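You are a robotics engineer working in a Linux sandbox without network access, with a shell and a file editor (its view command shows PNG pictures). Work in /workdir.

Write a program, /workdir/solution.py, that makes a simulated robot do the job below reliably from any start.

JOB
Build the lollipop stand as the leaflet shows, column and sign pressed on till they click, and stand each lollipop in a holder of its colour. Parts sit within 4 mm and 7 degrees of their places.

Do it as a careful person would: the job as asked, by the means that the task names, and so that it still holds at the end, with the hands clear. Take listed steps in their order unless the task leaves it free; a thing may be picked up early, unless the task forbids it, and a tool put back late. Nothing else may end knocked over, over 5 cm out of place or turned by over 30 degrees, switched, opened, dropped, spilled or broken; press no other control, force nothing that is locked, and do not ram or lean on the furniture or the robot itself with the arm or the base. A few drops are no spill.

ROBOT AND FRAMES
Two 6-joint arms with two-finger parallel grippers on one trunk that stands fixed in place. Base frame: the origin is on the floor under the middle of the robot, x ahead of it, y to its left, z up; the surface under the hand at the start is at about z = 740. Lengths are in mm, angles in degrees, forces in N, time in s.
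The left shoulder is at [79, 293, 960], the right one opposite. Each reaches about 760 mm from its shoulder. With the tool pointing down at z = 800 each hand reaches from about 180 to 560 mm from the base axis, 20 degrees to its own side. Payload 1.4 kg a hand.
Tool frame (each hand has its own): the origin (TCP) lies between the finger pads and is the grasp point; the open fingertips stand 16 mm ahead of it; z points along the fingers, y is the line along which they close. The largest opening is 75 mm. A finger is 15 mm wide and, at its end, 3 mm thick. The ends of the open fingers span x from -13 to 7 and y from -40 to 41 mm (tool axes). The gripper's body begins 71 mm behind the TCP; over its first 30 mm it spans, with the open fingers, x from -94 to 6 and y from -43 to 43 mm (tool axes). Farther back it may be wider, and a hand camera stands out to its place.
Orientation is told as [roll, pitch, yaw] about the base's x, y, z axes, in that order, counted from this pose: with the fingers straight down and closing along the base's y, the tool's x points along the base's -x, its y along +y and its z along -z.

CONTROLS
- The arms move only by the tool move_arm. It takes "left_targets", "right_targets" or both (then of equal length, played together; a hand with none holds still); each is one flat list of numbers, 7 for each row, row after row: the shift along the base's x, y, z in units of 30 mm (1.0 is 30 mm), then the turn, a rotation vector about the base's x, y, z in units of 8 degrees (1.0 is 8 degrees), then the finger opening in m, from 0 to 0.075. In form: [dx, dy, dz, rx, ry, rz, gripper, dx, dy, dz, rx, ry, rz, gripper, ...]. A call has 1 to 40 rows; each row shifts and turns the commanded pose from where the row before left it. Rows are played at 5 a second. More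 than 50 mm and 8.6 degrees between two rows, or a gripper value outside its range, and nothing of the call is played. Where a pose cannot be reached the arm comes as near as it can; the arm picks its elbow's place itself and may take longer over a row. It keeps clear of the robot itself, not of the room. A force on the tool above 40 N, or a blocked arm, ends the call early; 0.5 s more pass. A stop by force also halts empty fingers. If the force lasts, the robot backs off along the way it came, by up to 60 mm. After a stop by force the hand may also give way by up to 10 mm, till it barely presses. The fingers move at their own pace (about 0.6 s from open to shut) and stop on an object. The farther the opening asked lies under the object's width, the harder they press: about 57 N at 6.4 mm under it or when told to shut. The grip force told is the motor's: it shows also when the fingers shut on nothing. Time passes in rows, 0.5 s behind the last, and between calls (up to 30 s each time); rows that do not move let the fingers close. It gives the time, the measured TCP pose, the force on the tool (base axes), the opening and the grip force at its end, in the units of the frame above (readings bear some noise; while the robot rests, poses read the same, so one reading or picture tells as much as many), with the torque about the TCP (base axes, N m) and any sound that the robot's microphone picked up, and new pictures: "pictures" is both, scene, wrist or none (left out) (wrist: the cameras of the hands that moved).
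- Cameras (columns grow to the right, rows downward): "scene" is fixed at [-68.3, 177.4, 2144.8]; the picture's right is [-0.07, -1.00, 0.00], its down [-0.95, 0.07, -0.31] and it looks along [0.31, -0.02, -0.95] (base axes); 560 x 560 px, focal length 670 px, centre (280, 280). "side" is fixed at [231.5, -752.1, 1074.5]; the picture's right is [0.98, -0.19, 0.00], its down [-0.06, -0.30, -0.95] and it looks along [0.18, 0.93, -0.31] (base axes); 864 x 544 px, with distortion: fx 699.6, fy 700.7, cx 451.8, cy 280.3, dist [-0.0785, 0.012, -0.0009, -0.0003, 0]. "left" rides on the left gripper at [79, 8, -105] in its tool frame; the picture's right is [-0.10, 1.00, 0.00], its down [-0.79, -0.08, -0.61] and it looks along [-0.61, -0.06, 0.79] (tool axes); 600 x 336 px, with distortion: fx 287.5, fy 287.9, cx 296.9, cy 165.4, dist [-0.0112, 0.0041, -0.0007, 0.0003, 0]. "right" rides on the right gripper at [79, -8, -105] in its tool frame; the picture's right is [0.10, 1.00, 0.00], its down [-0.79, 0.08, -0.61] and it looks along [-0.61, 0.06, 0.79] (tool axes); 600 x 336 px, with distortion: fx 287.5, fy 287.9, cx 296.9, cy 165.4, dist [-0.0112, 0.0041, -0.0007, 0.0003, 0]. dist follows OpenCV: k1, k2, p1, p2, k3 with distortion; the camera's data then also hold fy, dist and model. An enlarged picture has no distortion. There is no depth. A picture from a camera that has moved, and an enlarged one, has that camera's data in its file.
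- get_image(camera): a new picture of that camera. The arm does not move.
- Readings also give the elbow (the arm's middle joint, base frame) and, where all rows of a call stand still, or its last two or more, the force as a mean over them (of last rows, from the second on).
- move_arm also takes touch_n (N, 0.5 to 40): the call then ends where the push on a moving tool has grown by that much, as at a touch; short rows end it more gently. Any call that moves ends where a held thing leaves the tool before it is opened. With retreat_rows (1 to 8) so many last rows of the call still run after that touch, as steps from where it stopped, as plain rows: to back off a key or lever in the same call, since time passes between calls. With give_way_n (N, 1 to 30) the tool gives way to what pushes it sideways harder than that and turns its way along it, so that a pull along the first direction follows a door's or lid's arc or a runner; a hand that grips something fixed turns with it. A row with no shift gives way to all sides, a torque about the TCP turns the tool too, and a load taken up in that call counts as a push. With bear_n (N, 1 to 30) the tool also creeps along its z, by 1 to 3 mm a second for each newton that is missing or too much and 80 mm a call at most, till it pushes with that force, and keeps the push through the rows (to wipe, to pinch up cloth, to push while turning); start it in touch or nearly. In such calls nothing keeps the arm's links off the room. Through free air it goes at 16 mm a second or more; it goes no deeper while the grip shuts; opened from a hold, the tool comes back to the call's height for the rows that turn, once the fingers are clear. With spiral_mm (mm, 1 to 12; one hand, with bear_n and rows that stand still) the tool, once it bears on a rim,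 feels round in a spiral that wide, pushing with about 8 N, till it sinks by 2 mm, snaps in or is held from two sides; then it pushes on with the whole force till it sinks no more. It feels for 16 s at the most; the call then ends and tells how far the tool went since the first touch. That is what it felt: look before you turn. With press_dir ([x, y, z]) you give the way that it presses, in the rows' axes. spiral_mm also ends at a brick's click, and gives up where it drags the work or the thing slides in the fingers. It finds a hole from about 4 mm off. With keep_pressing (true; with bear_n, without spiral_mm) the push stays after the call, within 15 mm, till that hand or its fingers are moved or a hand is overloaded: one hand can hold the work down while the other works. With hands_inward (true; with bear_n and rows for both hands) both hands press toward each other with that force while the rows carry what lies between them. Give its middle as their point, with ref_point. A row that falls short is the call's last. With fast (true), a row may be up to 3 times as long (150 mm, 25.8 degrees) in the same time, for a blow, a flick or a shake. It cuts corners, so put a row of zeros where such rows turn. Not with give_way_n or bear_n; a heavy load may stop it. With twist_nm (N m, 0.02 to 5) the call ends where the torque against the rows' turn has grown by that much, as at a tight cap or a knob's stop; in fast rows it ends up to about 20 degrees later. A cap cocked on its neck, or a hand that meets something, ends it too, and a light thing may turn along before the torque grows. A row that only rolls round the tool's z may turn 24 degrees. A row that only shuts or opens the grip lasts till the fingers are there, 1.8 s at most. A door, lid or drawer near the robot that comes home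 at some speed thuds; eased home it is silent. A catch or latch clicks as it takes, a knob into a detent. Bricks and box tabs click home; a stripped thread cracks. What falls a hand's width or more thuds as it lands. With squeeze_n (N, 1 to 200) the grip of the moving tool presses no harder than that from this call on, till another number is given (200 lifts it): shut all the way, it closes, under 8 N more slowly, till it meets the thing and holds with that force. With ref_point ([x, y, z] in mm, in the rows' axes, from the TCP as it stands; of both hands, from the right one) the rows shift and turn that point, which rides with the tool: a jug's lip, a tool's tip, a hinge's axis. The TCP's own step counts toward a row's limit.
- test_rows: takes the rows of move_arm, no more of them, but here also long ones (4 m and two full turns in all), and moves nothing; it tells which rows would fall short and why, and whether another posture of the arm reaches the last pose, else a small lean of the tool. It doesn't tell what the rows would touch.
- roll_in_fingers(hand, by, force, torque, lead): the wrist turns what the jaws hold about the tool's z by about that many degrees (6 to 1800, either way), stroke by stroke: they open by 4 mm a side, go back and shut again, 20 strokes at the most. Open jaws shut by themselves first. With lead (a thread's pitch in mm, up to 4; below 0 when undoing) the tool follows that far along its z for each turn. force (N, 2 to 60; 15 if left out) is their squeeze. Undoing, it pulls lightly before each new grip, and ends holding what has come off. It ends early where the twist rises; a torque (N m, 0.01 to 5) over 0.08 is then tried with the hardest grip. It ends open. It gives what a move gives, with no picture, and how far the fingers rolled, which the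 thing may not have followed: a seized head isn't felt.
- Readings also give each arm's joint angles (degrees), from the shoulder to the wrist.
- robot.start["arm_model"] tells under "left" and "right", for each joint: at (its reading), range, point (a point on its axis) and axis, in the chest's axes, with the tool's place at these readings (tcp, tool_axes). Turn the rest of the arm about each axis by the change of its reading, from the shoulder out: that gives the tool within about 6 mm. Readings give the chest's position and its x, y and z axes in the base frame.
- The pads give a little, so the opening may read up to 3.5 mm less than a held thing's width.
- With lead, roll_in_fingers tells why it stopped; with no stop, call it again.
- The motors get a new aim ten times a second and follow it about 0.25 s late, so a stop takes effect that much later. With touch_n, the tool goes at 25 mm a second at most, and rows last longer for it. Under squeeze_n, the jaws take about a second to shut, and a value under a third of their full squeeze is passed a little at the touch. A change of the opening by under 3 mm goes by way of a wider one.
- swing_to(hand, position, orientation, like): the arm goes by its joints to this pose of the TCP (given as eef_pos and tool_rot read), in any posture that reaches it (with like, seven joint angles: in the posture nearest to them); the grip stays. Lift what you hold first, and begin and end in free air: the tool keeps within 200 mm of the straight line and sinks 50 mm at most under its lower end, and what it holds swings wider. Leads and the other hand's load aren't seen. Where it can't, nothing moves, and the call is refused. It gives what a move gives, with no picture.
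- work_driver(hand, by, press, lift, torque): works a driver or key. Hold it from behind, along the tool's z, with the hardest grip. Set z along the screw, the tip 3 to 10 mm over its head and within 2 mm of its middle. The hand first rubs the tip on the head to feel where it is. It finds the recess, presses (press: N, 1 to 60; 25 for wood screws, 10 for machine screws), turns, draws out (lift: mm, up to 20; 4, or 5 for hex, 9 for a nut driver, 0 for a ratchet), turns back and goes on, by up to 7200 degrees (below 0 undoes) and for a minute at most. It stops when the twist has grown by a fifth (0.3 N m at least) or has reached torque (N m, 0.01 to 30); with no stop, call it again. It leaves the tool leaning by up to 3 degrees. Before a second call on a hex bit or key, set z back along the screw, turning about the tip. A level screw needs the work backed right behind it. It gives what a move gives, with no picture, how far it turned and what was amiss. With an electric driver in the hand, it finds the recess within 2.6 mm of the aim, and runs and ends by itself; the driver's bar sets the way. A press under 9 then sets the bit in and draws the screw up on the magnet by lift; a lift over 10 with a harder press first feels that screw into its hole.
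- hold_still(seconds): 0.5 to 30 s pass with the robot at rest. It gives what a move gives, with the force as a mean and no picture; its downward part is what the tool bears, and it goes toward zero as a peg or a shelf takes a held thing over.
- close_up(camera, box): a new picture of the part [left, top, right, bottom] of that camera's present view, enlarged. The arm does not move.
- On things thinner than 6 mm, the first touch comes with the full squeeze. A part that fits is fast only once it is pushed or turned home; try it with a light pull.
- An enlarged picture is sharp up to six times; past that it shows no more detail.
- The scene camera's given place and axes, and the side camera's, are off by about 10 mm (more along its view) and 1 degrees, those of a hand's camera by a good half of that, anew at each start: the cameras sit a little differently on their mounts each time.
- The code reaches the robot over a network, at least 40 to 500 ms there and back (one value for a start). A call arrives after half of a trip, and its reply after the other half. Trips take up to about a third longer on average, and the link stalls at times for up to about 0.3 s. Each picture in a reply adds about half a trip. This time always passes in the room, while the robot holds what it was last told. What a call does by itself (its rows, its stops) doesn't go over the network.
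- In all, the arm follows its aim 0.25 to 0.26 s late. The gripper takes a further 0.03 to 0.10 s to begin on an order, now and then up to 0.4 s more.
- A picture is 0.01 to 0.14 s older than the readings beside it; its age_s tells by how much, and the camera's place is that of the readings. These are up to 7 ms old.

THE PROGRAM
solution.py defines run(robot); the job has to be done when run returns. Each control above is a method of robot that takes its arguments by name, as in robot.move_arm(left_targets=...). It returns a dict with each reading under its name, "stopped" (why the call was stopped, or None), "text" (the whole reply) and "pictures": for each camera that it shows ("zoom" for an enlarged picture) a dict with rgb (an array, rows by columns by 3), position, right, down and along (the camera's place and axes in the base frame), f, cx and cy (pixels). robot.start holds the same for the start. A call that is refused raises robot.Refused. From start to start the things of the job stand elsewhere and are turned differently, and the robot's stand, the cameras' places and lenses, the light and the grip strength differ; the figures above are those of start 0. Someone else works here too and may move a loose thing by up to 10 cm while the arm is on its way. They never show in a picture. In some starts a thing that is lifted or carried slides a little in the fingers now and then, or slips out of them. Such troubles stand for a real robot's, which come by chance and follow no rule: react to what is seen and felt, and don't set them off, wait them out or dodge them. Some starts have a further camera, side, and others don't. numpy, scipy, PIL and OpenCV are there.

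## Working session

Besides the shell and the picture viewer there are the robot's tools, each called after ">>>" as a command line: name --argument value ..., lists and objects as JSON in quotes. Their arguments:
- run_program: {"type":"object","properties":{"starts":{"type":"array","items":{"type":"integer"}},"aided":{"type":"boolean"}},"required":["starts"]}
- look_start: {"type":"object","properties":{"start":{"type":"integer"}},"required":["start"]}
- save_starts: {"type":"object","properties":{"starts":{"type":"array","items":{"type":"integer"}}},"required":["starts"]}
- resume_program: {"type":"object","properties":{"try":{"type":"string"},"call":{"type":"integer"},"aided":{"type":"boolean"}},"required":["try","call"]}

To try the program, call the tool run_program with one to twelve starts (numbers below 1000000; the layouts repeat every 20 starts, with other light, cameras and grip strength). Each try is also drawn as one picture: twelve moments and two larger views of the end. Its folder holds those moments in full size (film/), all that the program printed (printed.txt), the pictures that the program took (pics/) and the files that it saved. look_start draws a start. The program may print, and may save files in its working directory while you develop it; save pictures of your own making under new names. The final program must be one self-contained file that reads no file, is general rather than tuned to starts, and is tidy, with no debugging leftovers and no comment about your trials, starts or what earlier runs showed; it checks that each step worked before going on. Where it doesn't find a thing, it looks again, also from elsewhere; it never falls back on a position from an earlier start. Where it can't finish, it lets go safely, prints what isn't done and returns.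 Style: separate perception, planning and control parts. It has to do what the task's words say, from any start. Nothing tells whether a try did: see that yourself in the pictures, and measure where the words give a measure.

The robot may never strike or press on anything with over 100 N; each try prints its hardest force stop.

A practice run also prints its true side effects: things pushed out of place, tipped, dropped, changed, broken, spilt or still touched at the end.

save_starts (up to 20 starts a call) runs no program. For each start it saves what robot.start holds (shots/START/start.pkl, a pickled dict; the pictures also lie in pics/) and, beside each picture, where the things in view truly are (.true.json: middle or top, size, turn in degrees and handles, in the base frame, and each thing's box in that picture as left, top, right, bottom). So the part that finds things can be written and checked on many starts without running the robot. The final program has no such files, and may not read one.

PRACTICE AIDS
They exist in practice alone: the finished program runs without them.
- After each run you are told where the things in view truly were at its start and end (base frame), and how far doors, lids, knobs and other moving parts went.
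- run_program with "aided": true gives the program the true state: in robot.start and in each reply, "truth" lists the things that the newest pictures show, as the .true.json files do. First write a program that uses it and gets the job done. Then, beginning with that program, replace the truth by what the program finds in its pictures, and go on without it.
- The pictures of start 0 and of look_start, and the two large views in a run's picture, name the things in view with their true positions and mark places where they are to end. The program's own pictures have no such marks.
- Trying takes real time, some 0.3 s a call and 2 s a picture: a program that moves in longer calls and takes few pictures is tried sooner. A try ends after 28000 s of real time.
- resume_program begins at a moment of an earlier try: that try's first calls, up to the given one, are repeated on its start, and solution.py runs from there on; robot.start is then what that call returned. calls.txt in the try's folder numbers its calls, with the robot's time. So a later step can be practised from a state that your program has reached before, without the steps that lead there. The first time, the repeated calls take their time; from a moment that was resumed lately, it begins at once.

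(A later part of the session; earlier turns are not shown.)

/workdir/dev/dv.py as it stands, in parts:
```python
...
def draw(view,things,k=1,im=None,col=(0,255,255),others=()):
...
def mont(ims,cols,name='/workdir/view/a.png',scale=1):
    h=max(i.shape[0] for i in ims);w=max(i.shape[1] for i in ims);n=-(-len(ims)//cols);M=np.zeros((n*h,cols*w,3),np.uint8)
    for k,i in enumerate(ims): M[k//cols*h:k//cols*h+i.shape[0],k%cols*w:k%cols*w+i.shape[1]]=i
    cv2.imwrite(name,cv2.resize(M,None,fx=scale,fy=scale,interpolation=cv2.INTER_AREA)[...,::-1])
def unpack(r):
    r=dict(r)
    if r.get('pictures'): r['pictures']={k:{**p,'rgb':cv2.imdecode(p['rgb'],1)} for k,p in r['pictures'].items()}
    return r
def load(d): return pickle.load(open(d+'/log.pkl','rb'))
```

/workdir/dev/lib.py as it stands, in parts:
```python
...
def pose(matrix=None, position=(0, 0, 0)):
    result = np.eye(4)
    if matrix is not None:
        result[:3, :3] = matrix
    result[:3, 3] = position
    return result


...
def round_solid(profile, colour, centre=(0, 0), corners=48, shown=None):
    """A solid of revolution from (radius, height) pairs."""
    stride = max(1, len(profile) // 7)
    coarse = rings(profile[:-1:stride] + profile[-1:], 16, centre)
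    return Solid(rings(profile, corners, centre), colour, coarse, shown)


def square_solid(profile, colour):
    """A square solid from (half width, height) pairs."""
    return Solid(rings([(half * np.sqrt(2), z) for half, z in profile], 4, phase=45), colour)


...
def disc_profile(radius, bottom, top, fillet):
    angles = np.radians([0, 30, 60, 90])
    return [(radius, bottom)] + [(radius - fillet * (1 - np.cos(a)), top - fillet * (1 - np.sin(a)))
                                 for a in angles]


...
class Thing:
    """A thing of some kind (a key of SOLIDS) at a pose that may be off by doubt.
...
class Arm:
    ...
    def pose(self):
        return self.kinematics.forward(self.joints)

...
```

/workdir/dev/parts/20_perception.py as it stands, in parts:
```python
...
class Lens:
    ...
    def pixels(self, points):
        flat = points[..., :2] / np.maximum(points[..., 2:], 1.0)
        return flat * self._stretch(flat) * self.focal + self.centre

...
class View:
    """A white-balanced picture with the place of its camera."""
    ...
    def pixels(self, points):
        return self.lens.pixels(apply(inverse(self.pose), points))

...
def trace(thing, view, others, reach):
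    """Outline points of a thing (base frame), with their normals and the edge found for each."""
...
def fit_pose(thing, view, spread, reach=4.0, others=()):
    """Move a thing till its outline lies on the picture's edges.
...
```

```bash
cd /workdir && cat dev/parts/30_planning.py
```

```text
# ======================================================================================
# Planning
# ======================================================================================

# ---- Keeping clear -------------------------------------------------------------------

def chain(start, end, radius):
    """Spheres (x, y, z, radius) in a row."""
    count = int(np.linalg.norm(np.subtract(end, start)) / max(radius, 5)) + 2
    return np.c_[np.linspace(start, end, count), np.full(count, radius)]


def finger_spheres():
    rows = []
    for z in (14.5, 10, 5, -1, -8, -16, -25, -35, -46):
        radius = finger_thickness(z) / 2
        back = np.interp(z, [-46, -26, 16], [-92, -48, -5]) + 1.2 * radius
        rows.append(chain((back, radius, z), (6.5 - radius, radius, z), 1.5 * radius) * (1, 1, 1, 1 / 1.5))
    return np.vstack(rows)


def load_spheres(kind):
    if kind in LOLLIPOPS:
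        return np.vstack([(0, 0, 0, WRAPPER_RADIUS), chain((0, 0, -15), (0, 0, 3 - STICK_REACH), 3)])
    if kind in HOLDERS:
        rim = rings([(SOLIDS[kind][0].points[:, 0].max() * share - 10, 12) for share in (1, 0.6)], 24)
        return np.c_[rim, np.full(len(rim), 12)]
    edges = [chain((x, y, 6), (x, y, 84 if kind == "column" else 19), 7) for x in (-11, 11) for y in (-11, 11)]
    top = [chain((0, 0, 100), (0, 0, 120), 15)] if kind == "column" else \
        [chain((0, 0, 30), (0, 0, 80), 9), [(0, 0, 104, 27)]]
    return np.vstack(edges + top)


FINGER_SPHERES = finger_spheres()
HAND_SPHERES = np.vstack([*(chain((-80, y, -73), (-7, y, -73), 19) for y in (-29, -10, 10, 29)),
                          chain((-44, 0, -100), (-44, 0, -190), 37),
                          chain((-10, 0, -122), (70, 0, -122), 11)])
LINK_SPHERES = {1: chain((0, 0, 110), (0, 0, 264), 55),
                2: chain((0, 0, 0), (245, 0, 60), 52),
                3: np.vstack([chain((0, 0, 0), (74, 0, 0), 45), chain((74, 0, 30), (74, 0, 70), 42)])}


class Body:
    """Spheres that cover an arm, its hand at some opening, and its load (a Thing in the tool's axes)."""

    def __init__(self, side, opening, load=None):
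        self.kinematics = ARMS[side]
        finger = FINGER_SPHERES + (0, opening / 2, 0, 0)
        hand = [HAND_SPHERES, finger, finger * (1, -1, 1, 1), [(88, 8 * self.kinematics.outward, -116, 23)]]
        if load:
            spheres = load_spheres(load.kind)
            hand.append(np.c_[apply(load.pose, spheres[:, :3]), spheres[:, 3]])
        self.spheres = {**LINK_SPHERES, 6: np.vstack(hand)}
        self.radii = np.concatenate([spheres[:, 3] for spheres in self.spheres.values()])

    def centres(self, postures):
        frames = self.kinematics.frames(postures)
        return np.concatenate([apply(frames[k], spheres[:, :3]) for k, spheres in self.spheres.items()], axis=-2)


class Space:
    """The room that a body has among obstacles and, if given as (body, posture), the other arm."""

    WIDE = 30.0

    def __init__(self, body, obstacles, other=None):
        self.body, self.obstacles = body, obstacles
        self.other = other and (other[0].centres(other[1]), other[0].radii)

    def clearance(self, postures):
        centres = self.body.centres(np.atleast_2d(postures))
        points, radii = centres.reshape(-1, 3), np.tile(self.body.radii, len(centres))
        gaps = [thing.distance(points, radii, self.WIDE + thing.doubt) - thing.doubt for thing in self.obstacles]
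        if self.other:
            gaps.append((cdist(points, self.other[0]) - self.other[1]).min(axis=1) - radii)
        return np.min(gaps, axis=0).reshape(len(centres), -1).min(axis=1)

    def clearance_at(self, tool, lifts=(0,)):
        """The least clearance at a tool pose lifted by each of some heights."""
        return self.clearance(self.body.kinematics.solve(np.array([shift(0, 0, h) @ tool for h in lifts]))[0]).min()


def detours(kinematics, start, goal, thorough):
    """Postures through which a way from start to goal may lead."""
    ends = kinematics.forward(np.array([start, goal]))
    moves = [UP * height for height in (35, 80, 150)]
    if thorough:
        moves += [*rings([(60, 5)], 8), (120, 0, 20), (120, 0, 100)]
    vias = [shift(*move) @ end for end in ends for move in moves] + [end @ shift(0, 0, -60) for end in ends]
    for yaw in np.linspace(start[0], goal[0], 3):
        vias += [tool_pose(kinematics.root + apply(turn("z", yaw), (out, 0, up)), yaw, tilt)
                 for out, up, tilt in ((260, 30, 0), (200, 110, 20), (330, 190, 45))]
    postures, room = kinematics.solve(np.array(vias))
    scatter = np.random.default_rng(0).normal(size=(40 * thorough, 6)) * (25, 20, 20, 25, 25, 25)
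    scattered = np.linspace(start, goal, len(scatter)) + scatter - (0, 15, 0, 0, 0, 0)
    return np.vstack([postures[room > 2], np.clip(scattered, kinematics.LOW + (0, 50, 20, 5, 5, 5), kinematics.HIGH - 5)])


def shortest_path(nodes, passable):
    """The nodes of the shortest path from the first to the second, or None; steps are tested only as needed."""
    lengths, checked = cdist(nodes, nodes) + 15, set()
    for _ in range(700):
        costs, before = dijkstra(lengths, indices=0, return_predecessors=True)
        if np.isinf(costs[1]):
            break
        path = [1]
        while path[0] != 0:
            path.insert(0, before[path[0]])
        for a, b in sorted(set(zip(path, path[1:])) - checked, key=min):
            if not passable(nodes[a], nodes[b]):
                lengths[a, b] = lengths[b, a] = 0
                break
            checked.add((a, b))
        else:
            return list(nodes[path[1:]])
    return None


def route(space, start, goal):
    """Waypoints (joint angles) of a short way to the goal that keeps well clear of everything."""
    kinematics = space.body.kinematics
    ends = kinematics.forward(np.array([start, goal]))[:, :3, 3]
    end_gaps = space.clearance(np.array([start, goal]))
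    for thorough, growth, margin in ((False, 0.2, 25), (True, 0.2, 25), (True, 0.06, 12)):

        def passable(a, b):
            postures = np.linspace(a, b, int(np.abs((b - a) * (1, 1, 1, 0.6, 0.5, 0.3)).max() / 1.2) + 3)
            away = np.linalg.norm(kinematics.forward(postures)[:, None, :3, 3] - ends, axis=2)
            needed = np.minimum((end_gaps - 2 + growth * np.maximum(away - 15, 0)).min(axis=1), margin)
            return all((space.clearance(postures[k::4]) >= needed[k::4]).all() for k in (2, 0, 1, 3)[:len(needed)])

        path = shortest_path(np.vstack([start, goal, detours(kinematics, start, goal, thorough)]), passable)
        if path:
            return path
    raise Setback("there is no clear way for the arm")


def strain(side, tools, lift=0.0):
    """How awkward tool poses are, also when lifted that far: infinite if out of reach."""
    joints, room = ARMS[side].solve(tools)
    if lift:
        room = np.minimum(room, ARMS[side].solve(shift(0, 0, lift) @ tools)[1])
    return np.where(room > 2, 6 / np.maximum(room, 2) + (joints[..., 4] / 60) ** 2, np.inf)


def cheapest(costs, extra, tries=80):
    """(total, index) of the candidate whose cost plus extra(*index) is least; extra is dear to compute."""
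    best = np.inf, None
    for flat in np.argsort(costs, axis=None)[:tries]:
        index = np.unravel_index(flat, costs.shape)
        if costs[index] >= best[0]:
            break
        best = min(best, (costs[index] + extra(*index), index), key=lambda option: option[0])
    return best


def crowding(clearance, wanted=2.5):
    """The cost of having less clearance than wanted."""
    return np.inf if clearance < wanted - 4 else max(wanted - clearance, 0) ** 2 / 2


# ---- Grasps --------------------------------------------------------------------------

BALL_SEAT = np.array([-5.5, 0.0, 6.5])
PUSH_POINT = np.array([6.5 + STICK_RADIUS, 0.0, 1.0])
FINGER_PLAY = 20.0
Handling = namedtuple("Handling", "squeeze lift hover")
HANDLING = {"large tier": Handling(200, 30, POST_HEIGHT),
            "small tier": Handling(200, 30, POST_HEIGHT),
            "column": Handling(200, 35, POST_HEIGHT - TIER_HEIGHT),
            "sign": Handling(200, 45, POST_HEIGHT - TIER_HEIGHT),
            **{colour: Handling(20, 30, HOLDER_DEPTH) for colour in LOLLIPOPS}}
Grasps = namedtuple("Grasps", "tools widths costs serve")


def grasp(point, pad, azimuth, tilt, floor=-np.inf):
    """A tool pose with its pad point at that point, raised if the fingertips would be under floor."""
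    tool = tool_pose(point, azimuth, tilt) @ shift(*np.negative(pad))
    lowest = apply(tool, [(6.5, 0, 16), (-5, 0, 16)])[:, 2].min()
    return shift(0, 0, max(floor - lowest, 0)) @ tool


def grasps_of(kind):
    """Tool poses in a thing's axes, its width there, their costs, and which serve to put it in its place."""
    if kind in LOLLIPOPS:
        lying = resting_pose(kind, (0, 0), 0, 0)
        options = [(inverse(lying) @ grasp(lying[:3, 3], BALL_SEAT, azimuth, tilt, 3.0), 2 * BALL_RADIUS,
                    ((tilt - 5) / 25) ** 2 + abs(wrapped(azimuth, 180)) / 30, azimuth == 0)
                   for azimuth in (0, 25, -25, 45, -45, 180, 155, -155, 135, -135) for tilt in range(-35, 46, 5)]
    elif kind in HOLDERS:
        options = [(grasp((0, 0, 15), (0, 0, 9), azimuth, tilt, TIER_DISC + 3), 34, ((tilt - 15) / 18) ** 2, True)
                   for azimuth in range(0, 360, 90) for tilt in range(-20, 51, 5)]
        options += [(grasp((*centre, 15), (0, 0, 9), bearing(centre) + azimuth, tilt, TIER_DISC + 3), 15,
                     ((tilt - 15) / 25) ** 2 + np.hypot(*centre) / 8, True)
                    for _, centre in HOLDERS[kind] for azimuth in range(0, 360, 30) for tilt in range(-15, 46, 15)]
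    else:
        height, pad, width, step = (76, (-2, 0, 7), 34, 90) if kind == "column" else (101, (-3, 0, 4), 46, 15)
        options = [(grasp((0, 0, height), pad, azimuth, tilt), width, ((tilt - 15) / 22) ** 2, tilt <= 60)
                   for azimuth in range(0, 360, step) for tilt in range(-20, 111, 5)]
    return Grasps(*(np.array(column) for column in zip(*options)))


GRASPS = {kind: grasps_of(kind) for kind in HANDLING}


def pusher_poses(side, tools, ball, angle, back=0.0):
    """Where the other hand's shut fingers lie against a stick at that angle in this side's hand."""
    way = ARMS[side].outward
    across = pose([[-1, 0, 0], [0, 0, way], [0, way, 0]], (0, -way * back, 0))
    level = turn("y", min(95 - angle, 0))
    return tools @ shift(*ball) @ turn("y", angle) @ shift(0, 0, 62) @ level @ across @ shift(*-PUSH_POINT)


def other_side(side):
    return SIDES[side == "left"]


def parking_posture(side):
    kinematics = ARMS[side]
    place = kinematics.root + (-15, 185 * kinematics.outward, 55)
    return kinematics.solve(tool_pose(place, 95 * kinematics.outward))[0]


# ---- Choosing arms, grasps and places ------------------------------------------------

Choice = namedtuple("Choice", "cost side tool angle width direct", defaults=(np.inf, None, None, None, None, True))


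class Planner:
    """Chooses how to look at things, take them, and bring them to their places."""

    RELAY = 8.0
    STICK_ANGLES = np.array([15, 20, 25, 30, 34, 38, 42])

    def __init__(self, world):
        self.world = world
        self.attempt = 0

    def _varied(self, costs):
        """Costs with an arbitrary extra once a step has failed, so that it is not repeated in just the same way."""
        return costs + np.random.default_rng(self.attempt).random(costs.shape) * min(self.attempt, 3)

    def space(self, side, opening, load=None, but=None):
        return Space(Body(side, opening, load), self.world.obstacles(but))

    def _hidden(self, side, tool, points, but=None):
        eye = (tool @ self.world.calibration.mount(side))[:3, 3]
        return np.any([thing.hides(np.atleast_2d(points), eye) for thing in self.world.things(but)], axis=0).mean()

    def viewpoint(self, side, point, opening, distance=220, near=None, unlike=(), but=None, marks=None):
        """A tool pose whose camera looks at a point: like the posture near, or unlike other postures.

        marks are points that should not be hidden.
        """
        kinematics, space = ARMS[side], self.space(side, opening)
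        toward = bearing(point - kinematics.root)
        sight = apply(turn("y", -25), UP)
        eye = self.world.calibration.mount(side)[:3, 3]
        options = list(itertools.product(range(-75, 76, 15), range(-30, 61, 10), (1, 1.25, 1.6)))
        tools = np.array([tool_pose(point, toward + azimuth, tilt) @ shift(*-(eye + sight * distance * far))
                          for azimuth, tilt, far in options])
        postures = kinematics.solve(tools)[0]
        costs = strain(side, tools) + [3 * (far - 1) + (max(tilt, 0) / 22) ** 2 for _, tilt, far in options]
        if near is not None:
            costs += np.linalg.norm(postures - near, axis=1) / 30
        if len(unlike):
            costs += np.maximum(70 - cdist(postures, unlike).min(axis=1), 0) / 10
        cost, index = cheapest(self._varied(costs), lambda k: crowding(space.clearance(postures[k])[0] / 4, 7) + (
            0 if marks is None else 8 * self._hidden(side, tools[k], marks, but)), 200)
        return Choice(cost, side, tools[index]) if index else Choice()

    def _seating_costs(self, side, kind, grasps):
        """Tool poses and their costs, by grasp and quarter turn, that put a part on its seat."""
        tools = self.world.seat(kind) @ turn("z", np.arange(0, 360, 90)) @ grasps[:, None]
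        return tools, strain(side, tools, HANDLING[kind].hover + (8 if kind == "sign" else 25))

    def seating(self, side, kind, held, width):
        """The tool pose that puts a held part on its seat."""
        tools, costs = self._seating_costs(side, kind, inverse(held)[None])
        space = self.space(side, width + FINGER_PLAY)
        cost, index = cheapest(costs, lambda *k: crowding(space.clearance_at(tools[k], (0, HANDLING[kind].hover))))
        return Choice(cost, side, tools[index]) if index else Choice()

    def way_in(self, side, tool, opening, load, length):
        """A pose from which a straight move of about that length leads to the tool pose, well clear."""
        space = self.space(side, opening, load)
        flats = (tool @ load.pose)[:3, :2].T if load else []
        ways = [UP * length, -tool[:3, 2] * length, UP * 85, *(k * 85 * flat for flat in flats for k in (1, -1))]
        lines = np.array([[shift(*way * share) @ tool for share in np.linspace(0, 1, 12)] for way in ways])
        costs = strain(side, lines).max(axis=1) / 4 + np.arange(len(ways)) / 10

        def extra(k):
            gaps = space.clearance(ARMS[side].solve(lines[k])[0])
            return max(min(gaps[0], 6) - gaps.min(), 0) + max(12 - gaps[-1], 0) / 2

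        _, index = cheapest(costs, extra)
        return lines[index][-1] if index else tool

    def insertion(self, side, holder, held=None, near=None):
        """The tool pose, like near if given, that stands a lollipop in a holder.

        Unless held (its pose in the tool's axes) is given, the stick's angle is chosen too.
        """
        helds = held_lollipop(BALL_SEAT, self.STICK_ANGLES) if held is None else held[None]
        angles, leans = np.array([stick_angle(each) for each in helds]), np.array([0, 2, -2, 4, -4, 6, -6])
        mouth = shift(*self.world.mouth(holder))
        places = mouth @ turn("z", np.arange(0, 360, 10))[:, None] @ turn("y", leans) \
            @ shift(0, 0, STICK_REACH - HOLDER_DEPTH)
        tools = places @ inverse(helds)[:, None, None]
        costs = strain(side, tools, HOLDER_DEPTH + (14 if held is None else 9)) + (leans / 2.5) ** 2
        costs += ((angles[:, None, None] - 20) / 16) ** 2
        if near is not None:
            costs += 4 * np.linalg.norm(tools[..., :3, :3] - near[:3, :3], axis=(-1, -2))
        space, rim = self.space(side, 38), apply(mouth, rings([(0, 0), (7, 0)], 4))

        def extra(*k):
            cost = crowding(space.clearance_at(tools[k], (0, 15, 30)) / 2, 5)
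            if np.isfinite(cost):
                cost += 5 * self._hidden(side, lifted(tools[k], 24), rim) + 2 * self._hidden(side, tools[k], rim)
            return cost

        cost, index = cheapest(self._varied(costs) if near is None else costs, extra, 300)
        return Choice(cost, side, tools[index], angles[index[0]]) if index else Choice()

    def _onward_costs(self, side, kind):
        """For each grasp, what it costs to put the thing in its place, as far as reach goes."""
        grasps = GRASPS[kind]
        costs = 0.0 if kind in LOLLIPOPS else self._seating_costs(side, kind, grasps.tools)[1].min(axis=1)
        return np.where(grasps.serve, costs, np.inf)

    def picking(self, side, thing, direct=True):
        """The best grasp of a thing; if direct, among those that serve to put it in its place."""
        grasps, lift = GRASPS[thing.kind], HANDLING[thing.kind].lift
        tools = thing.pose @ grasps.tools
        costs = grasps.costs + strain(side, tools, lift + 10)
        onward = self._onward_costs(side, thing.kind) if direct else 0 * costs.clip(0, 0)
        others = [Thing(t.kind, t.pose, t.solids, min(t.doubt, 2)) for t in self.world.obstacles(thing)]
        spaces = {width: Space(Body(side, width + FINGER_PLAY), others + [Thing(thing.kind, thing.pose)])
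                  for width in set(grasps.widths)}

        def extra(k):
            cost = crowding(spaces[grasps.widths[k]].clearance_at(tools[k], (0, lift / 2, lift)))
            if direct and thing.kind in PARTS and np.isfinite(cost):
                cost += self.seating(side, thing.kind, inverse(grasps.tools[k]), grasps.widths[k]).cost - onward[k]
            return cost

        cost, index = cheapest(self._varied(costs + onward), extra, 150)
        return Choice(cost, side, tools[index], width=grasps.widths[index], direct=direct) if index else Choice()

    def fetching(self, thing, onward):
        """The grasp with which to take a thing; onward is each side's cost for placing it from there.

        If no arm can both take and place it, it is taken to be set down elsewhere.
        """
        options = []
        for side in SIDES:
            direct, indirect = self.picking(side, thing), self.picking(side, thing, False)
            options += [direct._replace(cost=direct.cost + onward[side]),
                        indirect._replace(cost=indirect.cost + min(onward.values()) + self.RELAY)]
        return min(options, key=lambda choice: choice.cost)

    def next_lollipop(self, colour):
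        """Pair the loose lollipops of a colour with its free holders, and choose the pair to do next."""
        things, holders = [t for t in self.world.loose if t.kind == colour], self.world.free_holders(colour)
        inserting = np.array([[self.insertion(side, holder).cost for side in SIDES] for holder in holders])
        direct, indirect = (np.array([[self.picking(side, thing, way).cost for side in SIDES] for thing in things])
                            for way in (True, False))
        costs = np.minimum((direct[:, None] + inserting).min(axis=2),
                           indirect.min(axis=1)[:, None] + inserting.min(axis=1) + self.RELAY)
        pairs = zip(*linear_sum_assignment(np.minimum(costs, 1000)))
        i, k = max(pairs, key=lambda pair: (np.isfinite(costs[pair]), inserting[pair[1]].min()))
        return things[i], holders[k], dict(zip(SIDES, inserting[k]))

    def pivot_station(self, side, load, start, end):
        """A tool pose at which the other hand can push a held stick from one angle to the other."""
        helper, way, ball = other_side(side), ARMS[side].outward, load.position
        options = list(itertools.product(range(260, 420, 40), range(-240, 241, 40), range(880, 1130, 40),
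                                         (20, 35, 50, 65), (0, 15), (15, 30)))
        x, y, z, azimuth, tilt, lean = np.array(options, float).T
        tools = turn("z", -way * azimuth) @ turn("y", -tilt) @ TOOL_DOWN @ turn("x", way * lean)
        tools[:, :3, 3] = np.c_[x, y, z]
        stages = [(start, 55), (start, 0), ((start + end) / 2, 0), (end, 0), (end + 12, 55)]
        pushers = np.stack([pusher_poses(side, tools, ball, *stage) for stage in stages], axis=1)
        costs = strain(side, tools) + strain(helper, pushers).max(axis=1) + (z - 880) / 100
        reachable = np.isfinite(costs)
        hands = np.concatenate([tools[reachable, None], pushers[reachable, 1::2]], axis=1)
        corners = apply(hands, [(0, 0, 0), (88, 0, -116), (-70, 0, -70), (-44, 0, -160)]).reshape(-1, 3)
        gaps = np.min([t.distance(corners, np.zeros(len(corners)), 70) for t in self.world.obstacles()], axis=0)
        costs[reachable] += (70 - gaps.reshape(len(hands), -1).min(axis=1)) / 8
        holding = self.space(side, 2 * BALL_RADIUS, Thing(load.kind, held_lollipop(ball, end)))
        pushing = self.space(helper, 0)

        def extra(k):
            gap = min(holding.clearance_at(tools[k]), pushing.clearance(ARMS[helper].solve(pushers[k])[0]).min())
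            return crowding(gap / 3, 9)

        cost, index = cheapest(self._varied(costs), extra, 400)
        return Choice(cost, side, tools[index]) if index else Choice()

    def resting_place(self, side, kind, width, grasps, onward):
        """Where to set a held thing down so that it can be taken on: (tool pose, pose of the thing).

        grasps: pairs of a resting pose at the origin and the tool's pose in the thing's axes.
        """
        base, lift = self.world.part("base").position, HANDLING[kind].lift
        spots = np.array(list(itertools.product(np.arange(max(base[0] - 190, 290), base[0] + 130, 30),
                                                np.arange(-480, 560, 30), [self.world.table])))
        lying = [t for t in self.world.things() if t.kind != "leaflet"]
        margin = {"large tier": 100, "small tier": 70}.get(kind, 45)
        spots = spots[np.min([t.distance(spots + (0, 0, 10), np.zeros(len(spots)), 200) for t in lying], 0) > margin]
        places = np.array([shift(*spot) for spot in spots])[:, None] @ turn("z", np.arange(0, 360, 30))
        rests = np.stack([places @ rest for rest, _ in grasps], axis=2)
        tools = rests @ np.array([tool for _, tool in grasps])
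        costs = strain(side, tools, lift + 10)
        reachable, after = np.isfinite(costs), np.full(costs.shape, 40.0)
        for taker in SIDES:
            serving = GRASPS[kind].costs + self._onward_costs(taker, kind) + onward[taker]
            best = np.argsort(serving)[:40]
            best = best[np.isfinite(serving[best])]
            if len(best):
                taking = strain(taker, rests[reachable][:, None] @ GRASPS[kind].tools[best], lift + 10)
                after[reachable] = np.minimum(after[reachable], (taking + serving[best]).min(axis=1))
        costs += after + np.linalg.norm(rests[..., :2, 3] - base[:2], axis=-1) / 300
        space = self.space(side, width + FINGER_PLAY)

        def extra(*k):
            thing, spheres = Thing(kind, rests[k]), load_spheres(kind)
            gap = min(other.distance(apply(thing.pose, spheres[:, :3]), spheres[:, 3], 30).min()
                      for other in self.world.things())
            cost = crowding(gap / 4, 7) + crowding(space.clearance_at(shift(0, 0, 8) @ tools[k], (0, 30)) / 2, 5)
            if np.isfinite(cost):
                cost += min(40, *(self.picking(taker, thing).cost + onward[taker] for taker in SIDES)) - after[k]
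            return cost

        _, index = cheapest(self._varied(costs), extra, 120)
        if not index:
            raise Setback(f"there is no free place to set the {kind} down")
        return tools[index], rests[index]
```

```bash
cd /workdir && cat dev/parts/40_control.py; ls runs | tail -20; ls dev dev/x
```

```text
# ======================================================================================
# Control
# ======================================================================================

def told_pose(reading, side):
    turned = Rotation.from_euler("xyz", reading[f"{side}_tool_rot"], degrees=True).as_matrix()
    return pose(turned @ TOOL_DOWN[:3, :3], reading[f"{side}_eef_pos"])


def paced(kinematics, start, end, stride):
    """Postures, one for each row, that ease from start to end at stride mm a row or less."""
    tools = kinematics.forward(np.linspace(start, end, 9))
    travel = np.linalg.norm(np.diff(tools[:, :3, 3], axis=0), axis=1).max() * 8
    turning = np.linalg.norm(rotation_vector(tools[1:, :3, :3] @ inverse(tools)[:-1, :3, :3]), axis=1).max() * 8
    count = int(max(travel / stride, turning / 7.5, np.abs(end - start).max() / 9.0)) + 3
    speeds = np.minimum(np.minimum(np.arange(count), np.arange(count)[::-1]) + 1, 3)
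    return start + (np.cumsum(speeds) / speeds.sum())[:, None] * (end - start)


class Arm:
    """Moves one arm to true poses, making up for its calibration and its soft joints.

    FRICTION is how many degrees a joint trails its command; STIFFNESS is in N m per radian.
    """

    FRICTION = np.array([0.19, 0.72, 0.33, 0.35, 0.27, 0.26])
    STIFFNESS = np.array([80, 80, 80, 10, 10, 10.0])

    def __init__(self, robot, side, calibration):
        self.robot, self.side, self.calibration = robot, side, calibration
        self.kinematics = ARMS[side]
        self.reading = robot.start
        self.command = self.read_pose = told_pose(robot.start, side)
        self.command_known = True
        self.opening = 75.0
        self.load = self.width = self.partner = None
        self.sounds = []

    def _note(self, reading):
        for arm in (self, self.partner):
            arm.reading, arm.read_pose = reading, told_pose(reading, arm.side)
        self.sounds += reading.get("heard", "").replace(",", " ").split()

    @property
    def read_joints(self):
        return self.kinematics.solve(self.read_pose)[0]

    @property
    def joints(self):
        read = self.read_joints
        return read + self.calibration.joint_errors(self.side, read)

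    @property
    def pose(self):
        return self.kinematics.forward(self.joints)

    @property
    def gap(self):
        return self.reading[f"{self.side}_opening"]

    @property
    def body(self):
        return Body(self.side, self.gap, self.load)

    def _play(self, commands, **options):
        """Send commanded poses as rows."""
        rows = []
        for command in commands:
            step = np.r_[(command[:3, 3] - self.command[:3, 3]) / 30,
                         rotation_vector(command[:3, :3] @ self.command[:3, :3].T) / 8]
            count = int(max(np.linalg.norm(step[:3]) / 1.6, np.linalg.norm(step[3:]) / 1.06)) + 1
            rows += [[*(step / count).tolist(), self.opening / 1000]] * count
            self.command = command
        for first in range(0, len(rows), 40):
            self._note(self.robot.move_arm(**{f"{self.side}_targets": sum(rows[first:first + 40], [])}, **options))
            stopped = self.reading["stopped"]
            if stopped:
                self.command, self.command_known = self.read_pose, False
                raise Setback(f"the {self.side} arm {stopped}")

    def _reset_command(self):
        """A stop leaves the commanded pose unknown; in free air it can be set anew."""
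        place = {"position": self.reading[f"{self.side}_eef_pos"], "orientation": self.reading[f"{self.side}_tool_rot"]}
        self.command, self.command_known = told_pose(self.reading, self.side), True
        self._note(self.robot.swing_to(hand=self.side, **place))

    def _track(self, postures):
        """Go through postures, with each joint's command ahead by what its friction takes."""
        before = self.read_joints
        leads = np.clip(self.kinematics.solve(self.command)[0] - before, -self.FRICTION, self.FRICTION)
        commands = []
        for goal in self.calibration.read_joints(self.side, np.asarray(postures)):
            leads = np.clip(leads + 8 * (goal - before), -self.FRICTION, self.FRICTION)
            commands.append(goal + leads)
            before = goal
        self._play(self.kinematics.forward(np.array(commands)))

    def follow(self, waypoints):
        """Go through waypoints (joint angles), slowing down at each."""
        points, stride = [self.joints, *waypoints], 30 if self.load else 42
        self._track(np.vstack([paced(self.kinematics, a, b, stride) for a, b in zip(points, points[1:])]))
        if not self.command_known:
            self._reset_command()

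    def sweep(self, poses):
        """Go through tool poses, one in each row."""
        postures, room = self.kinematics.solve(np.asarray(poses))
        if room.min() < -1.5:
            raise Setback(f"a pose is out of the {self.side} arm's reach")
        self._track(postures)

    def slide(self, goal, stride=10.0):
        """Go straight to a tool pose."""
        start = self.pose
        change = difference(start, goal)
        count = int(max(np.linalg.norm(change[:3]) / stride, np.linalg.norm(change[3:]) / 5)) + 1
        self.sweep([nudged(start, change * share) for share in np.arange(1, count + 1) / count])

    def miss(self, goal, point=(0, 0, 0)):
        """How far a point of the tool is from where it would be at the goal."""
        return apply(self.pose, point) - apply(goal, point)

    def _levers(self, point):
        """How far a point of the tool moves, in mm per radian of each joint; and the joints' axes."""
        axes, pivots = self.kinematics.joint_lines(self.joints)
        return np.cross(axes, apply(self.pose, point) - pivots), axes

    def _nudge(self, goal, point):
        """A small step that brings a point of the tool to its place, with the joints that stick least."""
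        levers, axes = self._levers(point)
        slopes = np.vstack([np.radians(levers.T) / 0.3, axes.T / 0.4, np.diag(8 * self.FRICTION)])
        wanted = np.r_[-self.miss(goal, point) / 0.3, rotation_vector(goal[:3, :3] @ self.pose[:3, :3].T) / 0.4]
        step = np.linalg.lstsq(slopes, np.pad(wanted, (0, 6)), rcond=None)[0]
        commanded = self.kinematics.solve(self.command)[0]
        slack = np.maximum(self.FRICTION - np.sign(step) * (commanded - self.read_joints), 0)
        step = 0.8 * step + 0.75 * slack * np.clip(step / 0.08, -1, 1)
        self._play([self.kinematics.forward(commanded + step)])

    def settle(self, goal, tolerance, point=(0, 0, 0)):
        """Go to a pose and correct till a point of the tool is within tolerance of its place."""
        misses = []
        for _ in range(12):
            miss = np.linalg.norm(self.miss(goal, point) * (1, 1, 0.7))
            misses.append(miss)
            if miss < tolerance or (len(misses) > 3 and min(misses[-3:]) > 4):
                break
            if miss > 4 or np.linalg.norm(difference(self.pose, goal)[3:]) > 1.2:
                self.slide(goal, 6)
            else:
                self._nudge(goal, point)
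        trace_log("!settle", np.array(misses))
        if np.linalg.norm(self.miss(goal, point)) > tolerance + 2.5:
            raise Setback(f"the {self.side} arm does not get to its pose")

    def press(self, force, point):
        """Push straight down at a point of the tool, which has to be in touch; 0 takes all load off."""
        torques = self._levers(point)[0] @ (-force * UP) / 1000
        start = self.kinematics.solve(self.command)[0]
        end = self.read_joints + np.degrees(torques / self.STIFFNESS)
        count = int(np.abs(end - start).max() / 2) + 1
        self._play(self.kinematics.forward(np.linspace(start, end, count + 1)[1:]))

    def clicked(self):
        """Whether a part was heard to click home, and not to come off again since."""
        return [sound for sound in self.sounds if sound in ("snap", "click", "pop")][-1:] in (["snap"], ["click"])

    def set_fingers(self, opening, squeeze=None):
        if squeeze or opening != self.opening:
            self.opening = opening
            self._play([self.command], **({"squeeze_n": squeeze} if squeeze else {}))

    def holds(self):
        return self.opening == 0 and abs(self.gap - self.width + 0.8) < 3.5

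002_start0
003_start0
004_start0
005_start0
006_start0
007_start0
008_start0
008_start19
008_start6
009_start0
010_start0
011_start0
012_start0
013_start0
013_start6
014_start0
014_start19
014_start3
014_start6
dev:
base0.py
bases.pkl
build.sh
cal1.pkl
cal1x.pkl
dv.py
fit0.py
kin0.py
lib.py
main.py
mont.py
ov.py
parts
pr.sh
rec.py
sum.py
tr.py
x

dev/x:
a1.py
a2.py
a3.py
a4.py
b1.py
b2.py
bar.py
e1.py
e2.py
e3.py
e4.py
e5.py
f1.py
f2.py
f3.py
f4.py
h1.py
h2.py
h3.py
h4.py
p1.py
s1.py
t1.py
t2.py
v.py
```

```bash
cd /workdir && cat dev/x/s1.py; cat dev/dv.py; cat dev/ov.py; cat dev/pr.sh; cat dev/tr.py; cat dev/x/p1.py
```

```text
import sys; sys.path.insert(0,'/workdir/dev')
from dv import *
cases=[]
for run,ns in (('014_start0',(568,570,604,606,614,616)),('014_start6',(712,714,722,724,734))):
    D=load('runs/'+run)
    for tag,k,x in D['trace']:
        if tag=='fit' and k in ns: cases.append((View(next(iter(unpack(D['log'][k-1][2])['pictures'].values())),x[1]),x[0][1]))
def model(bot=84,r=23,top=124,blk=25,sr=9,fil=2.2):
    return [square_solid([(17, 0), (17, blk)], "red"),round_solid([(sr, blk), (sr, bot)], "red", corners=32),round_solid(disc_profile(r, bot, top, fil), "printed")]
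def ev(**kw):
    S=model(**kw);f=[fit_pose(Thing('sign',p,S),v,(5,5,5,2,2,5),4) for v,p in cases];print(kw,np.array([x.support for x in f]),np.mean([x.support for x in f]).round(3),'z',np.array([x.pose[2,3]-740 for x in f]).round(1))
for b in (78,79,80,81,82): ev(bot=b)
for kw in (dict(r=22.6),dict(r=23.4),dict(blk=24),dict(blk=26),dict(sr=8.6),dict(sr=9.4),dict(fil=1.2),dict(fil=3.2)): ev(bot=80,**kw)
import sys,pickle,json,time,glob; sys.path.insert(0,'/workdir/dev')
from lib import *
np.set_printoptions(precision=2,suppress=True,linewidth=200)
KIND={'cherry lollipop':'red','apple lollipop':'green','grape lollipop':'purple','large stand tier':'large tier','small stand tier':'small tier','stand column':'column','stand sign':'sign'}
def true_things(T):
    out=[]
    for t in T:
        k=KIND[t['name']];c=np.array(t['centre'])
        if k in LOLLIPOPS:
            h=t['yaw']+90;th=Thing(k,resting_pose(k,c[:2]+33.7*np.array([np.cos(np.radians(h)),np.sin(np.radians(h))]),h,740))
        else: th=Thing(k,resting_pose(k,c,t['yaw'],740))
        th.box=t.get('box');out.append(th)
    return out
def draw(view,things,k=1,im=None,col=(0,255,255),others=()):
    if im is None: im=cv2.resize(np.clip(view.image,0,255).astype(np.uint8),None,fx=k,fy=k,interpolation=cv2.INTER_CUBIC)
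    for t in things:
        for s in t.solids:
            if s.colour is None and t.kind in LOLLIPOPS: continue
            sh=s.shown;s.shown=None
            P,_=visible_outline(t,s,view,[o for o in [*things,*others] if o is not t],3/k);s.shown=sh
            for p in view.pixels(apply(t.pose,P)):
                x,y=np.round((p+.5)*k-.5).astype(int);im[y,x]=col
    return im
def mont(ims,cols,name='/workdir/view/a.png',scale=1):
    h=max(i.shape[0] for i in ims);w=max(i.shape[1] for i in ims);n=-(-len(ims)//cols);M=np.zeros((n*h,cols*w,3),np.uint8)
    for k,i in enumerate(ims): M[k//cols*h:k//cols*h+i.shape[0],k%cols*w:k%cols*w+i.shape[1]]=i
    cv2.imwrite(name,cv2.resize(M,None,fx=scale,fy=scale,interpolation=cv2.INTER_AREA)[...,::-1])
def unpack(r):
    r=dict(r)
    if r.get('pictures'): r['pictures']={k:{**p,'rgb':cv2.imdecode(p['rgb'],1)} for k,p in r['pictures'].items()}
    return r
def load(d): return pickle.load(open(d+'/log.pkl','rb'))
# usage: ov.py rundir cols n1 n2 ... : overlay the fits made after call n (as printed) ; n:k zooms
import sys; sys.path.insert(0,'/workdir/dev')
from dv import *
D=load('runs/'+sys.argv[1]);ims=[]
for a in sys.argv[3:]:
    n=int(a);m=n-1
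    while not D['log'][m][2].get('pictures'): m-=1
    p=next(iter(unpack(D['log'][m][2])['pictures'].values()));im=None
    for tag,k,x in D['trace']:
        if tag=='fit' and k==n:
            v=View(p,x[1]);v.image=255*(np.clip(v.image,0,255)/255)**.7;im=draw(v,[Thing(*x[0])],1,im)
    im=p['rgb'].copy() if im is None else im
    cv2.putText(im,a,(4,16),0,.5,(255,255,0));ims.append(im)
mont(ims,int(sys.argv[2]))
#!/bin/bash
# pr.sh run from to : trace lines
f=/workdir/runs/$1/trace.txt; [ -f $f ] || f=/workdir/runs/$1/printed.txt
grep -vE "^[0-9]+ (observe|review|band)" $f | awk -v a=$2 -v b=$3 '$1+0>=a && $1+0<=b' | sed -E 's/np.float64\(([0-9]+\.[0-9])[0-9]*\)/\1/g; s/ +/ /g; s/([0-9]\.[0-9][0-9])[0-9]+/\1/g' | cut -c1-${4:-150}
# usage: tr.py rundir from to [name-part]: truth of moving things per call
import sys; sys.path.insert(0,'/workdir/dev')
from dv import *
D=load('runs/'+sys.argv[1]);prev=[]
for n in range(max(int(sys.argv[2])-1,1),int(sys.argv[3])+1):
    name,kw,r=D['log'][n-1];T=[(t['name'][:11],t['centre'],t['yaw'],t['tilt']) for t in r.get('truth') or []]
    side='right' if 'right_targets' in kw or kw.get('hand')=='right' else 'left'
    if n>=int(sys.argv[2]): print(n,name[:5],side[0] if name=='move_arm' else '',*[r.get(side+'_'+k,'') for k in('eef_pos','opening','wrist_force')],r.get('heard',''),r.get('stopped') or '',[t for t in T if t not in prev][:3])
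    prev+=T
import sys; sys.path.insert(0,'/workdir/dev')
from dv import *
B=pickle.load(open('dev/bases.pkl','rb'))
def truth(s):
    T={}
    for f in glob.glob(f'shots/{s}/pics/*.true.json'):
        for t in json.load(open(f))['things']: T[(t['name'],tuple(t['centre']))]=t
    return true_things(T.values())
def setup(s):
    st=pickle.load(open(f'shots/{s}/start.pkl','rb'))
    cal=Calibration({side: inverse(told_pose(st, side)) @ camera_pose(st["pictures"][side]) for side in SIDES})
    w=World(cal);w.loose=truth(s)
    if s in B:
        b=B[s][0];b=np.array([round((b[0]-30)/50)*50+30,round((b[1]-20)/50)*50+20,740]);lp=B[s][1]
    else:
        best=max(((min(t.distance(np.array([[x,y,750.]]),np.zeros(1),300)[0] for t in w.loose),x,y) for x in(380,430,480,530) for y in(-30,20,70,120,170)));b=np.array([best[1],best[2],740]);lp=shift(b[0]+210,b[1],740)
    cal.anchor('base',shift(*b),Eyes.ON_TABLE);w.built.append('base')
    width, back, top = 210, 149, 257
    sheet = np.array([(0, -width, 0), (0, width, 0), (back, width, top), (back, -width, top)], float)
    w.leaflet=Thing('leaflet',lp,[Solid([*sheet, (230, -width, 0), (230, width, 0)])],doubt=5.)
    return cal,w,Planner(w)
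if __name__=='__main__':
  for s in map(int,sys.argv[1:]):
    cal,w,P=setup(s);out=[];t0=time.time()
    n=0
    while w.remaining() and n<30:
        n+=1
        kind=w.remaining()[0]
        if not any(t.kind==kind for t in w.loose):
            out.append(f'[no {kind}]')
            if kind in LOLLIPOPS: w.filled.append(w.free_holders(kind)[0])
            else: cal.anchor(kind,w.seat(kind),Eyes.ON_TABLE);w.built.append(kind)
            continue
        if kind in LOLLIPOPS: th,holder,on=P.next_lollipop(kind)
        else: th=next(t for t in w.loose if t.kind==kind);holder=None;on=dict.fromkeys(SIDES,0.)
        c=P.fetching(th,on);tag=kind[0].upper() if kind in LOLLIPOPS else kind
        if c.side is None:
            out.append(f'[FAIL {kind} {th.position[:2].round()} on={on}]');w.loose.remove(th)
            if holder: w.filled.append(holder)
            else: cal.anchor(kind,w.seat(kind),Eyes.ON_TABLE);w.built.append(kind)
            continue
        w.loose.remove(th);held=inverse(c.tool)@th.pose
        if not c.direct:
            try:
                if kind in LOLLIPOPS:
                    rest=resting_pose(kind,(0,0),0,0);gr=[(rest,inverse(held))]
                else: gr=[(np.eye(4),inverse(held))]
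                tool,rest=P.resting_place(c.side,kind,c.width,gr,on);w.loose.append(Thing(kind,rest,doubt=2.))
                out.append(f'{tag}~{c.side[0]}{c.cost:.0f}{th.position[:2].round()}>{rest[:2,3].round()}')
            except Setback as e: out.append(f'[FAIL rest {kind}]')
            continue
        if holder:
            ins=P.insertion(c.side,holder);pv=P.pivot_station(c.side,Thing(kind,held),stick_angle(held)+18,ins.angle)
            out.append(f'{tag}{c.side[0]}{c.cost-ins.cost:.1f}+{ins.cost:.1f}a{ins.angle:.0f}p{pv.cost:.1f}');w.filled.append(holder)
        else:
            out.append(f'{tag} {c.side[0]}{c.cost:.1f}w{c.width}');cal.anchor(kind,w.seat(kind),Eyes.ON_TABLE);w.built.append(kind)
    print(s,w.part('base').position[:2],f'{time.time()-t0:.0f}s',' '.join(out),flush=True)
```

```bash
cd /workdir && python - <<'E'
import json
d=json.load(open('shots/0/pics/'+sorted(__import__('os').listdir('shots/0/pics'))[0].split('.')[0]+'.true.json'))
print(type(d))
for t in (d if isinstance(d,list) else d.get('things',d)):
    if 'sign' in str(t) or 'column' in str(t) or 'base' in str(t.get('name','')): print(t)
E
ls shots/0/pics; grep -n "sign" runs/014_start0/printed.txt | head -30
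```

```text
<class 'dict'>
{'name': 'stand column', 'centre': [429.0, 482.0, 806.0], 'size': [34.0, 34.0, 132.0], 'yaw': 46.0, 'tilt': 0, 'foot_top_z': [740.0, 872.0], 'box': [519, 64, 608, 141]}
{'name': 'stand sign', 'centre': [588.0, -174.0, 802.0], 'size': [46.0, 46.0, 124.0], 'yaw': 106.0, 'tilt': 0, 'foot_top_z': [740.0, 864.0], 'box': [8, 203, 100, 293]}
000_left.json
000_left.png
000_left.true.json
000_right.json
000_right.png
000_right.true.json
000_scene.json
000_scene.png
000_scene.true.json
000_side.json
000_side.png
000_side.true.json
424:565 ==== next sign [ 594.92 -168.51  740.  ] None {'left': 0.0, 'right': 0.0}
425:568 measure sign 0.8 144 [-4.3   0.9  -3.15]
426:568 observe right sign 44.45 [-3.17  0.66 -2.73  0.64  3.05 -0.02]
427:570 measure sign 0.79 179 [-3.29 -0.3  -1.31]
428:570 observe right sign 37.11 [-3.26  0.68 -1.25 -1.03 -1.45 -0.8 ]
451:601 ==== next sign [297.55 246.48 739.68] None {'left': 0.0, 'right': 0.0}
452:604 measure sign 0.81 114 [-3.12 -2.18  0.08]
453:604 observe left sign 0.58 [-0.28 -0.03  0.07 -0.03  0.26  0.  ]
454:606 measure sign 0.72 177 [ 0.12  0.06 -0.72]
455:606 SETBACK the sign is not where it was
468:612 ==== next sign [297.09 246.18 739.81] None {'left': 0.0, 'right': 0.0}
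469:614 measure sign 0.82 134 [-1.77 -3.37 -1.47]
470:614 observe left sign 4.15 [ 0.2   0.84 -1.48  0.79 -0.19  0.  ]
471:616 measure sign 0.69 175 [-0.29  3.07 -0.53]
472:616 SETBACK the sign is not where it was
474:remaining 1 setbacks [(590, 'the right arm does not get to its pose'), (606, 'the sign is not where it was'), (616, 'the sign is not where it was')] real 1100
```

```bash
cd /workdir && python dev/ov.py 014_start0 2 568 570 604 606 614 616
```

```text
(no output)
```

View /workdir/view/a.png

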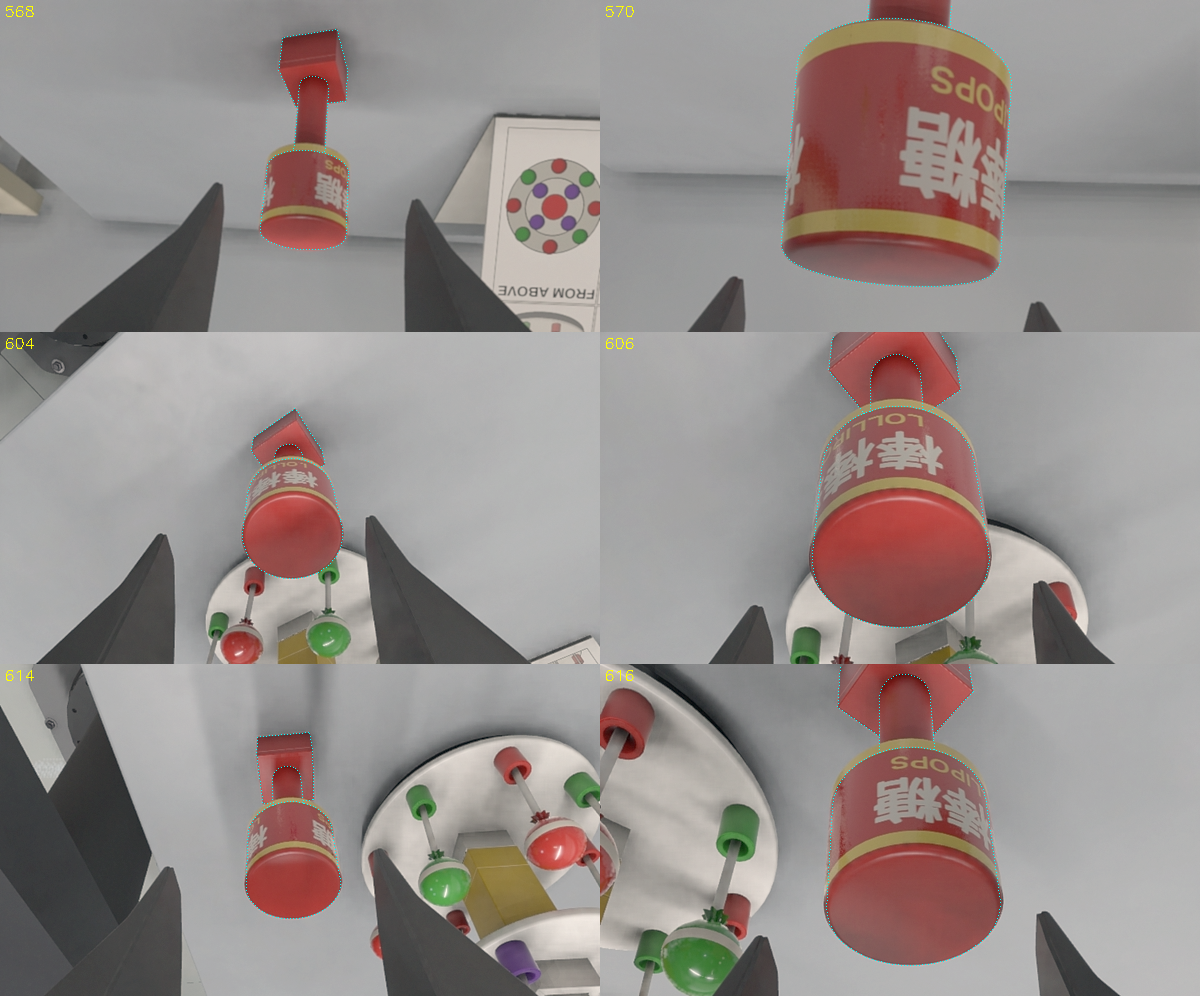

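```bash
cd /workdir && cat > dev/x/s2.py <<'E'
import sys; sys.path.insert(0,'/workdir/dev')
from dv import *
cases=[]
for run,ns in (('014_start0',(568,570,604,606,614,616)),('014_start6',(712,714,722,724,734))):
    D=load('runs/'+run)
    for tag,k,x in D['trace']:
        if tag=='fit' and k in ns: cases.append((View(next(iter(unpack(D['log'][k-1][2])['pictures'].values())),x[1]),x[0][1]))
def model(bot=79,mid=84,r=23,top=124,blk=25,sr=9,fil=2.2,half=17):
    return [square_solid([(half, 0), (half, blk)], "red"),round_solid([(sr, blk), (sr, bot)], "red", corners=32),
      round_solid([(r,bot),(r,mid)],"yellow"),round_solid(disc_profile(r, mid, top, fil), "printed")]
def ev(show=False,**kw):
    S=model(**kw);f=[fit_pose(Thing('sign',p,S),v,(5,5,5,2,2,5),4) for v,p in cases]
    sc=[]
    for x,(v,p) in zip(f,cases):
        P,N,E=trace(Thing('sign',x.pose,S),v,[],2.5);e=((v.pixels(P)-E)*N).sum(1);sc.append(np.nan_to_num(np.exp(-(e/0.8)**2)).mean())
    if show: print(kw,np.array([x.support for x in f]),np.mean(sc).round(3),'z',np.array([x.pose[2,3]-740 for x in f]).round(1),'tilt',np.array([np.degrees(np.arccos(x.pose[2,2])) for x in f]).round(1))
    return np.mean(sc),f,S
kw=dict(bot=79,mid=84,r=23,blk=25,sr=9,fil=2.2)
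best=ev(True,**kw)[0]
for it,st in enumerate((1,.5,.25)):
  for k,s in (('bot',1.5),('mid',1.5),('r',.4),('blk',1),('sr',.4),('fil',1)):
    for sg in (1,-1):
        moved=False
        while True:
            t={**kw,k:kw[k]+sg*s*st};v=ev(**t)[0]
            if v>best: best,kw,moved=v,t,True
            else: break
        if moved: break
  ev(True,**kw)
_,f,S=ev(**kw)
mont([draw(v,[Thing('sign',x.pose,S)]) for x,(v,p) in zip(f,cases)][:8:1],2)
E
python dev/x/s2.py
```

```text
{'bot': 79, 'mid': 84, 'r': 23, 'blk': 25, 'sr': 9, 'fil': 2.2} [0.81 0.63 0.78 0.65 0.79 0.6  0.83 0.62 0.85 0.62 0.59] 0.546 z [-3.3 -1.3 -1.1 -1.1 -2.2 -1.1 -2.7 -2.4 -2.6 -2.3 -2.7] tilt [3.4 1.9 0.5 0.8 1.  1.4 2.3 1.9 0.6 0.8 1. ]
{'bot': 80.5, 'mid': 87.0, 'r': 23.4, 'blk': 25, 'sr': 9, 'fil': 2.2} [0.72 0.65 0.77 0.68 0.73 0.66 0.73 0.7  0.83 0.69 0.67] 0.609 z [-3.4 -1.7 -1.6 -0.2 -0.8 -0.2 -1.7 -1.4 -2.7 -1.4 -1.8] tilt [2.9 0.8 0.3 0.2 0.2 0.2 1.6 1.  0.7 1.  1. ]
{'bot': 82.75, 'mid': 87.0, 'r': 23.2, 'blk': 24.5, 'sr': 8.8, 'fil': 2.2} [0.82 0.87 0.78 0.83 0.83 0.83 0.83 0.87 0.82 0.85 0.83] 0.741 z [-2.3 -1.4  0.4  0.6  0.3  0.4 -0.3 -0.8 -1.  -0.8 -1.2] tilt [0.6 0.4 0.2 0.5 0.4 0.1 1.2 0.9 0.9 1.3 1.2]
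{'bot': 82.75, 'mid': 87.0, 'r': 23.2, 'blk': 24.75, 'sr': 8.9, 'fil': 2.2} [0.82 0.88 0.78 0.83 0.83 0.83 0.84 0.86 0.82 0.85 0.82] 0.744 z [-2.4 -1.4  0.4  0.6  0.3  0.4 -0.3 -0.8 -1.  -0.8 -1.2] tilt [0.6 0.5 0.2 0.4 0.4 0.  1.3 0.9 0.9 1.2 1.1]
```

```bash
cd /workdir && cat > dev/x/s3.py <<'E'
exec(open('/workdir/dev/x/s2.py').read().split("kw=dict(bot=79")[0])
kw=eval('dict(%s)'%sys.argv[1])
_,f,S=ev(True,**kw)
ims=[]
for x,(v,p) in list(zip(f,cases))[:8]:
    P,N,E=trace(Thing('sign',x.pose,S),v,[],2.5);px=v.pixels(P);e=((px-E)*N).sum(1)
    c=px.mean(0).astype(int);k=2
    im=cv2.resize((255*(np.clip(v.image,0,255)/255)**.7).astype(np.uint8),None,fx=k,fy=k,interpolation=cv2.INTER_CUBIC)
    for q,d in zip(px,e): cv2.circle(im,tuple(np.round((q+.5)*k-.5).astype(int).tolist()),1,(0,0,255) if np.isnan(d) else (0,255,0) if abs(d)<1.3 else (0,255,255) if d>0 else (255,0,255),-1)
    x0=int(np.clip(c[0]*k-250,0,700));ims.append(im[:,x0:x0+500])
mont([ims[i] for i in (0,1,3,5)],4,scale=.75)
E
python dev/x/s3.py "bot=83,mid=87,r=23.2,blk=25,sr=9"
```

```text
{'bot': 83, 'mid': 87, 'r': 23.2, 'blk': 25, 'sr': 9} [0.82 0.86 0.76 0.83 0.83 0.83 0.83 0.85 0.83 0.85 0.82] 0.744 z [-2.4 -1.3  0.4  0.6  0.4  0.5 -0.3 -0.8 -0.9 -0.7 -1.1] tilt [0.6 0.4 0.2 0.4 0.4 0.  1.3 0.9 1.  1.1 1.1]
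```

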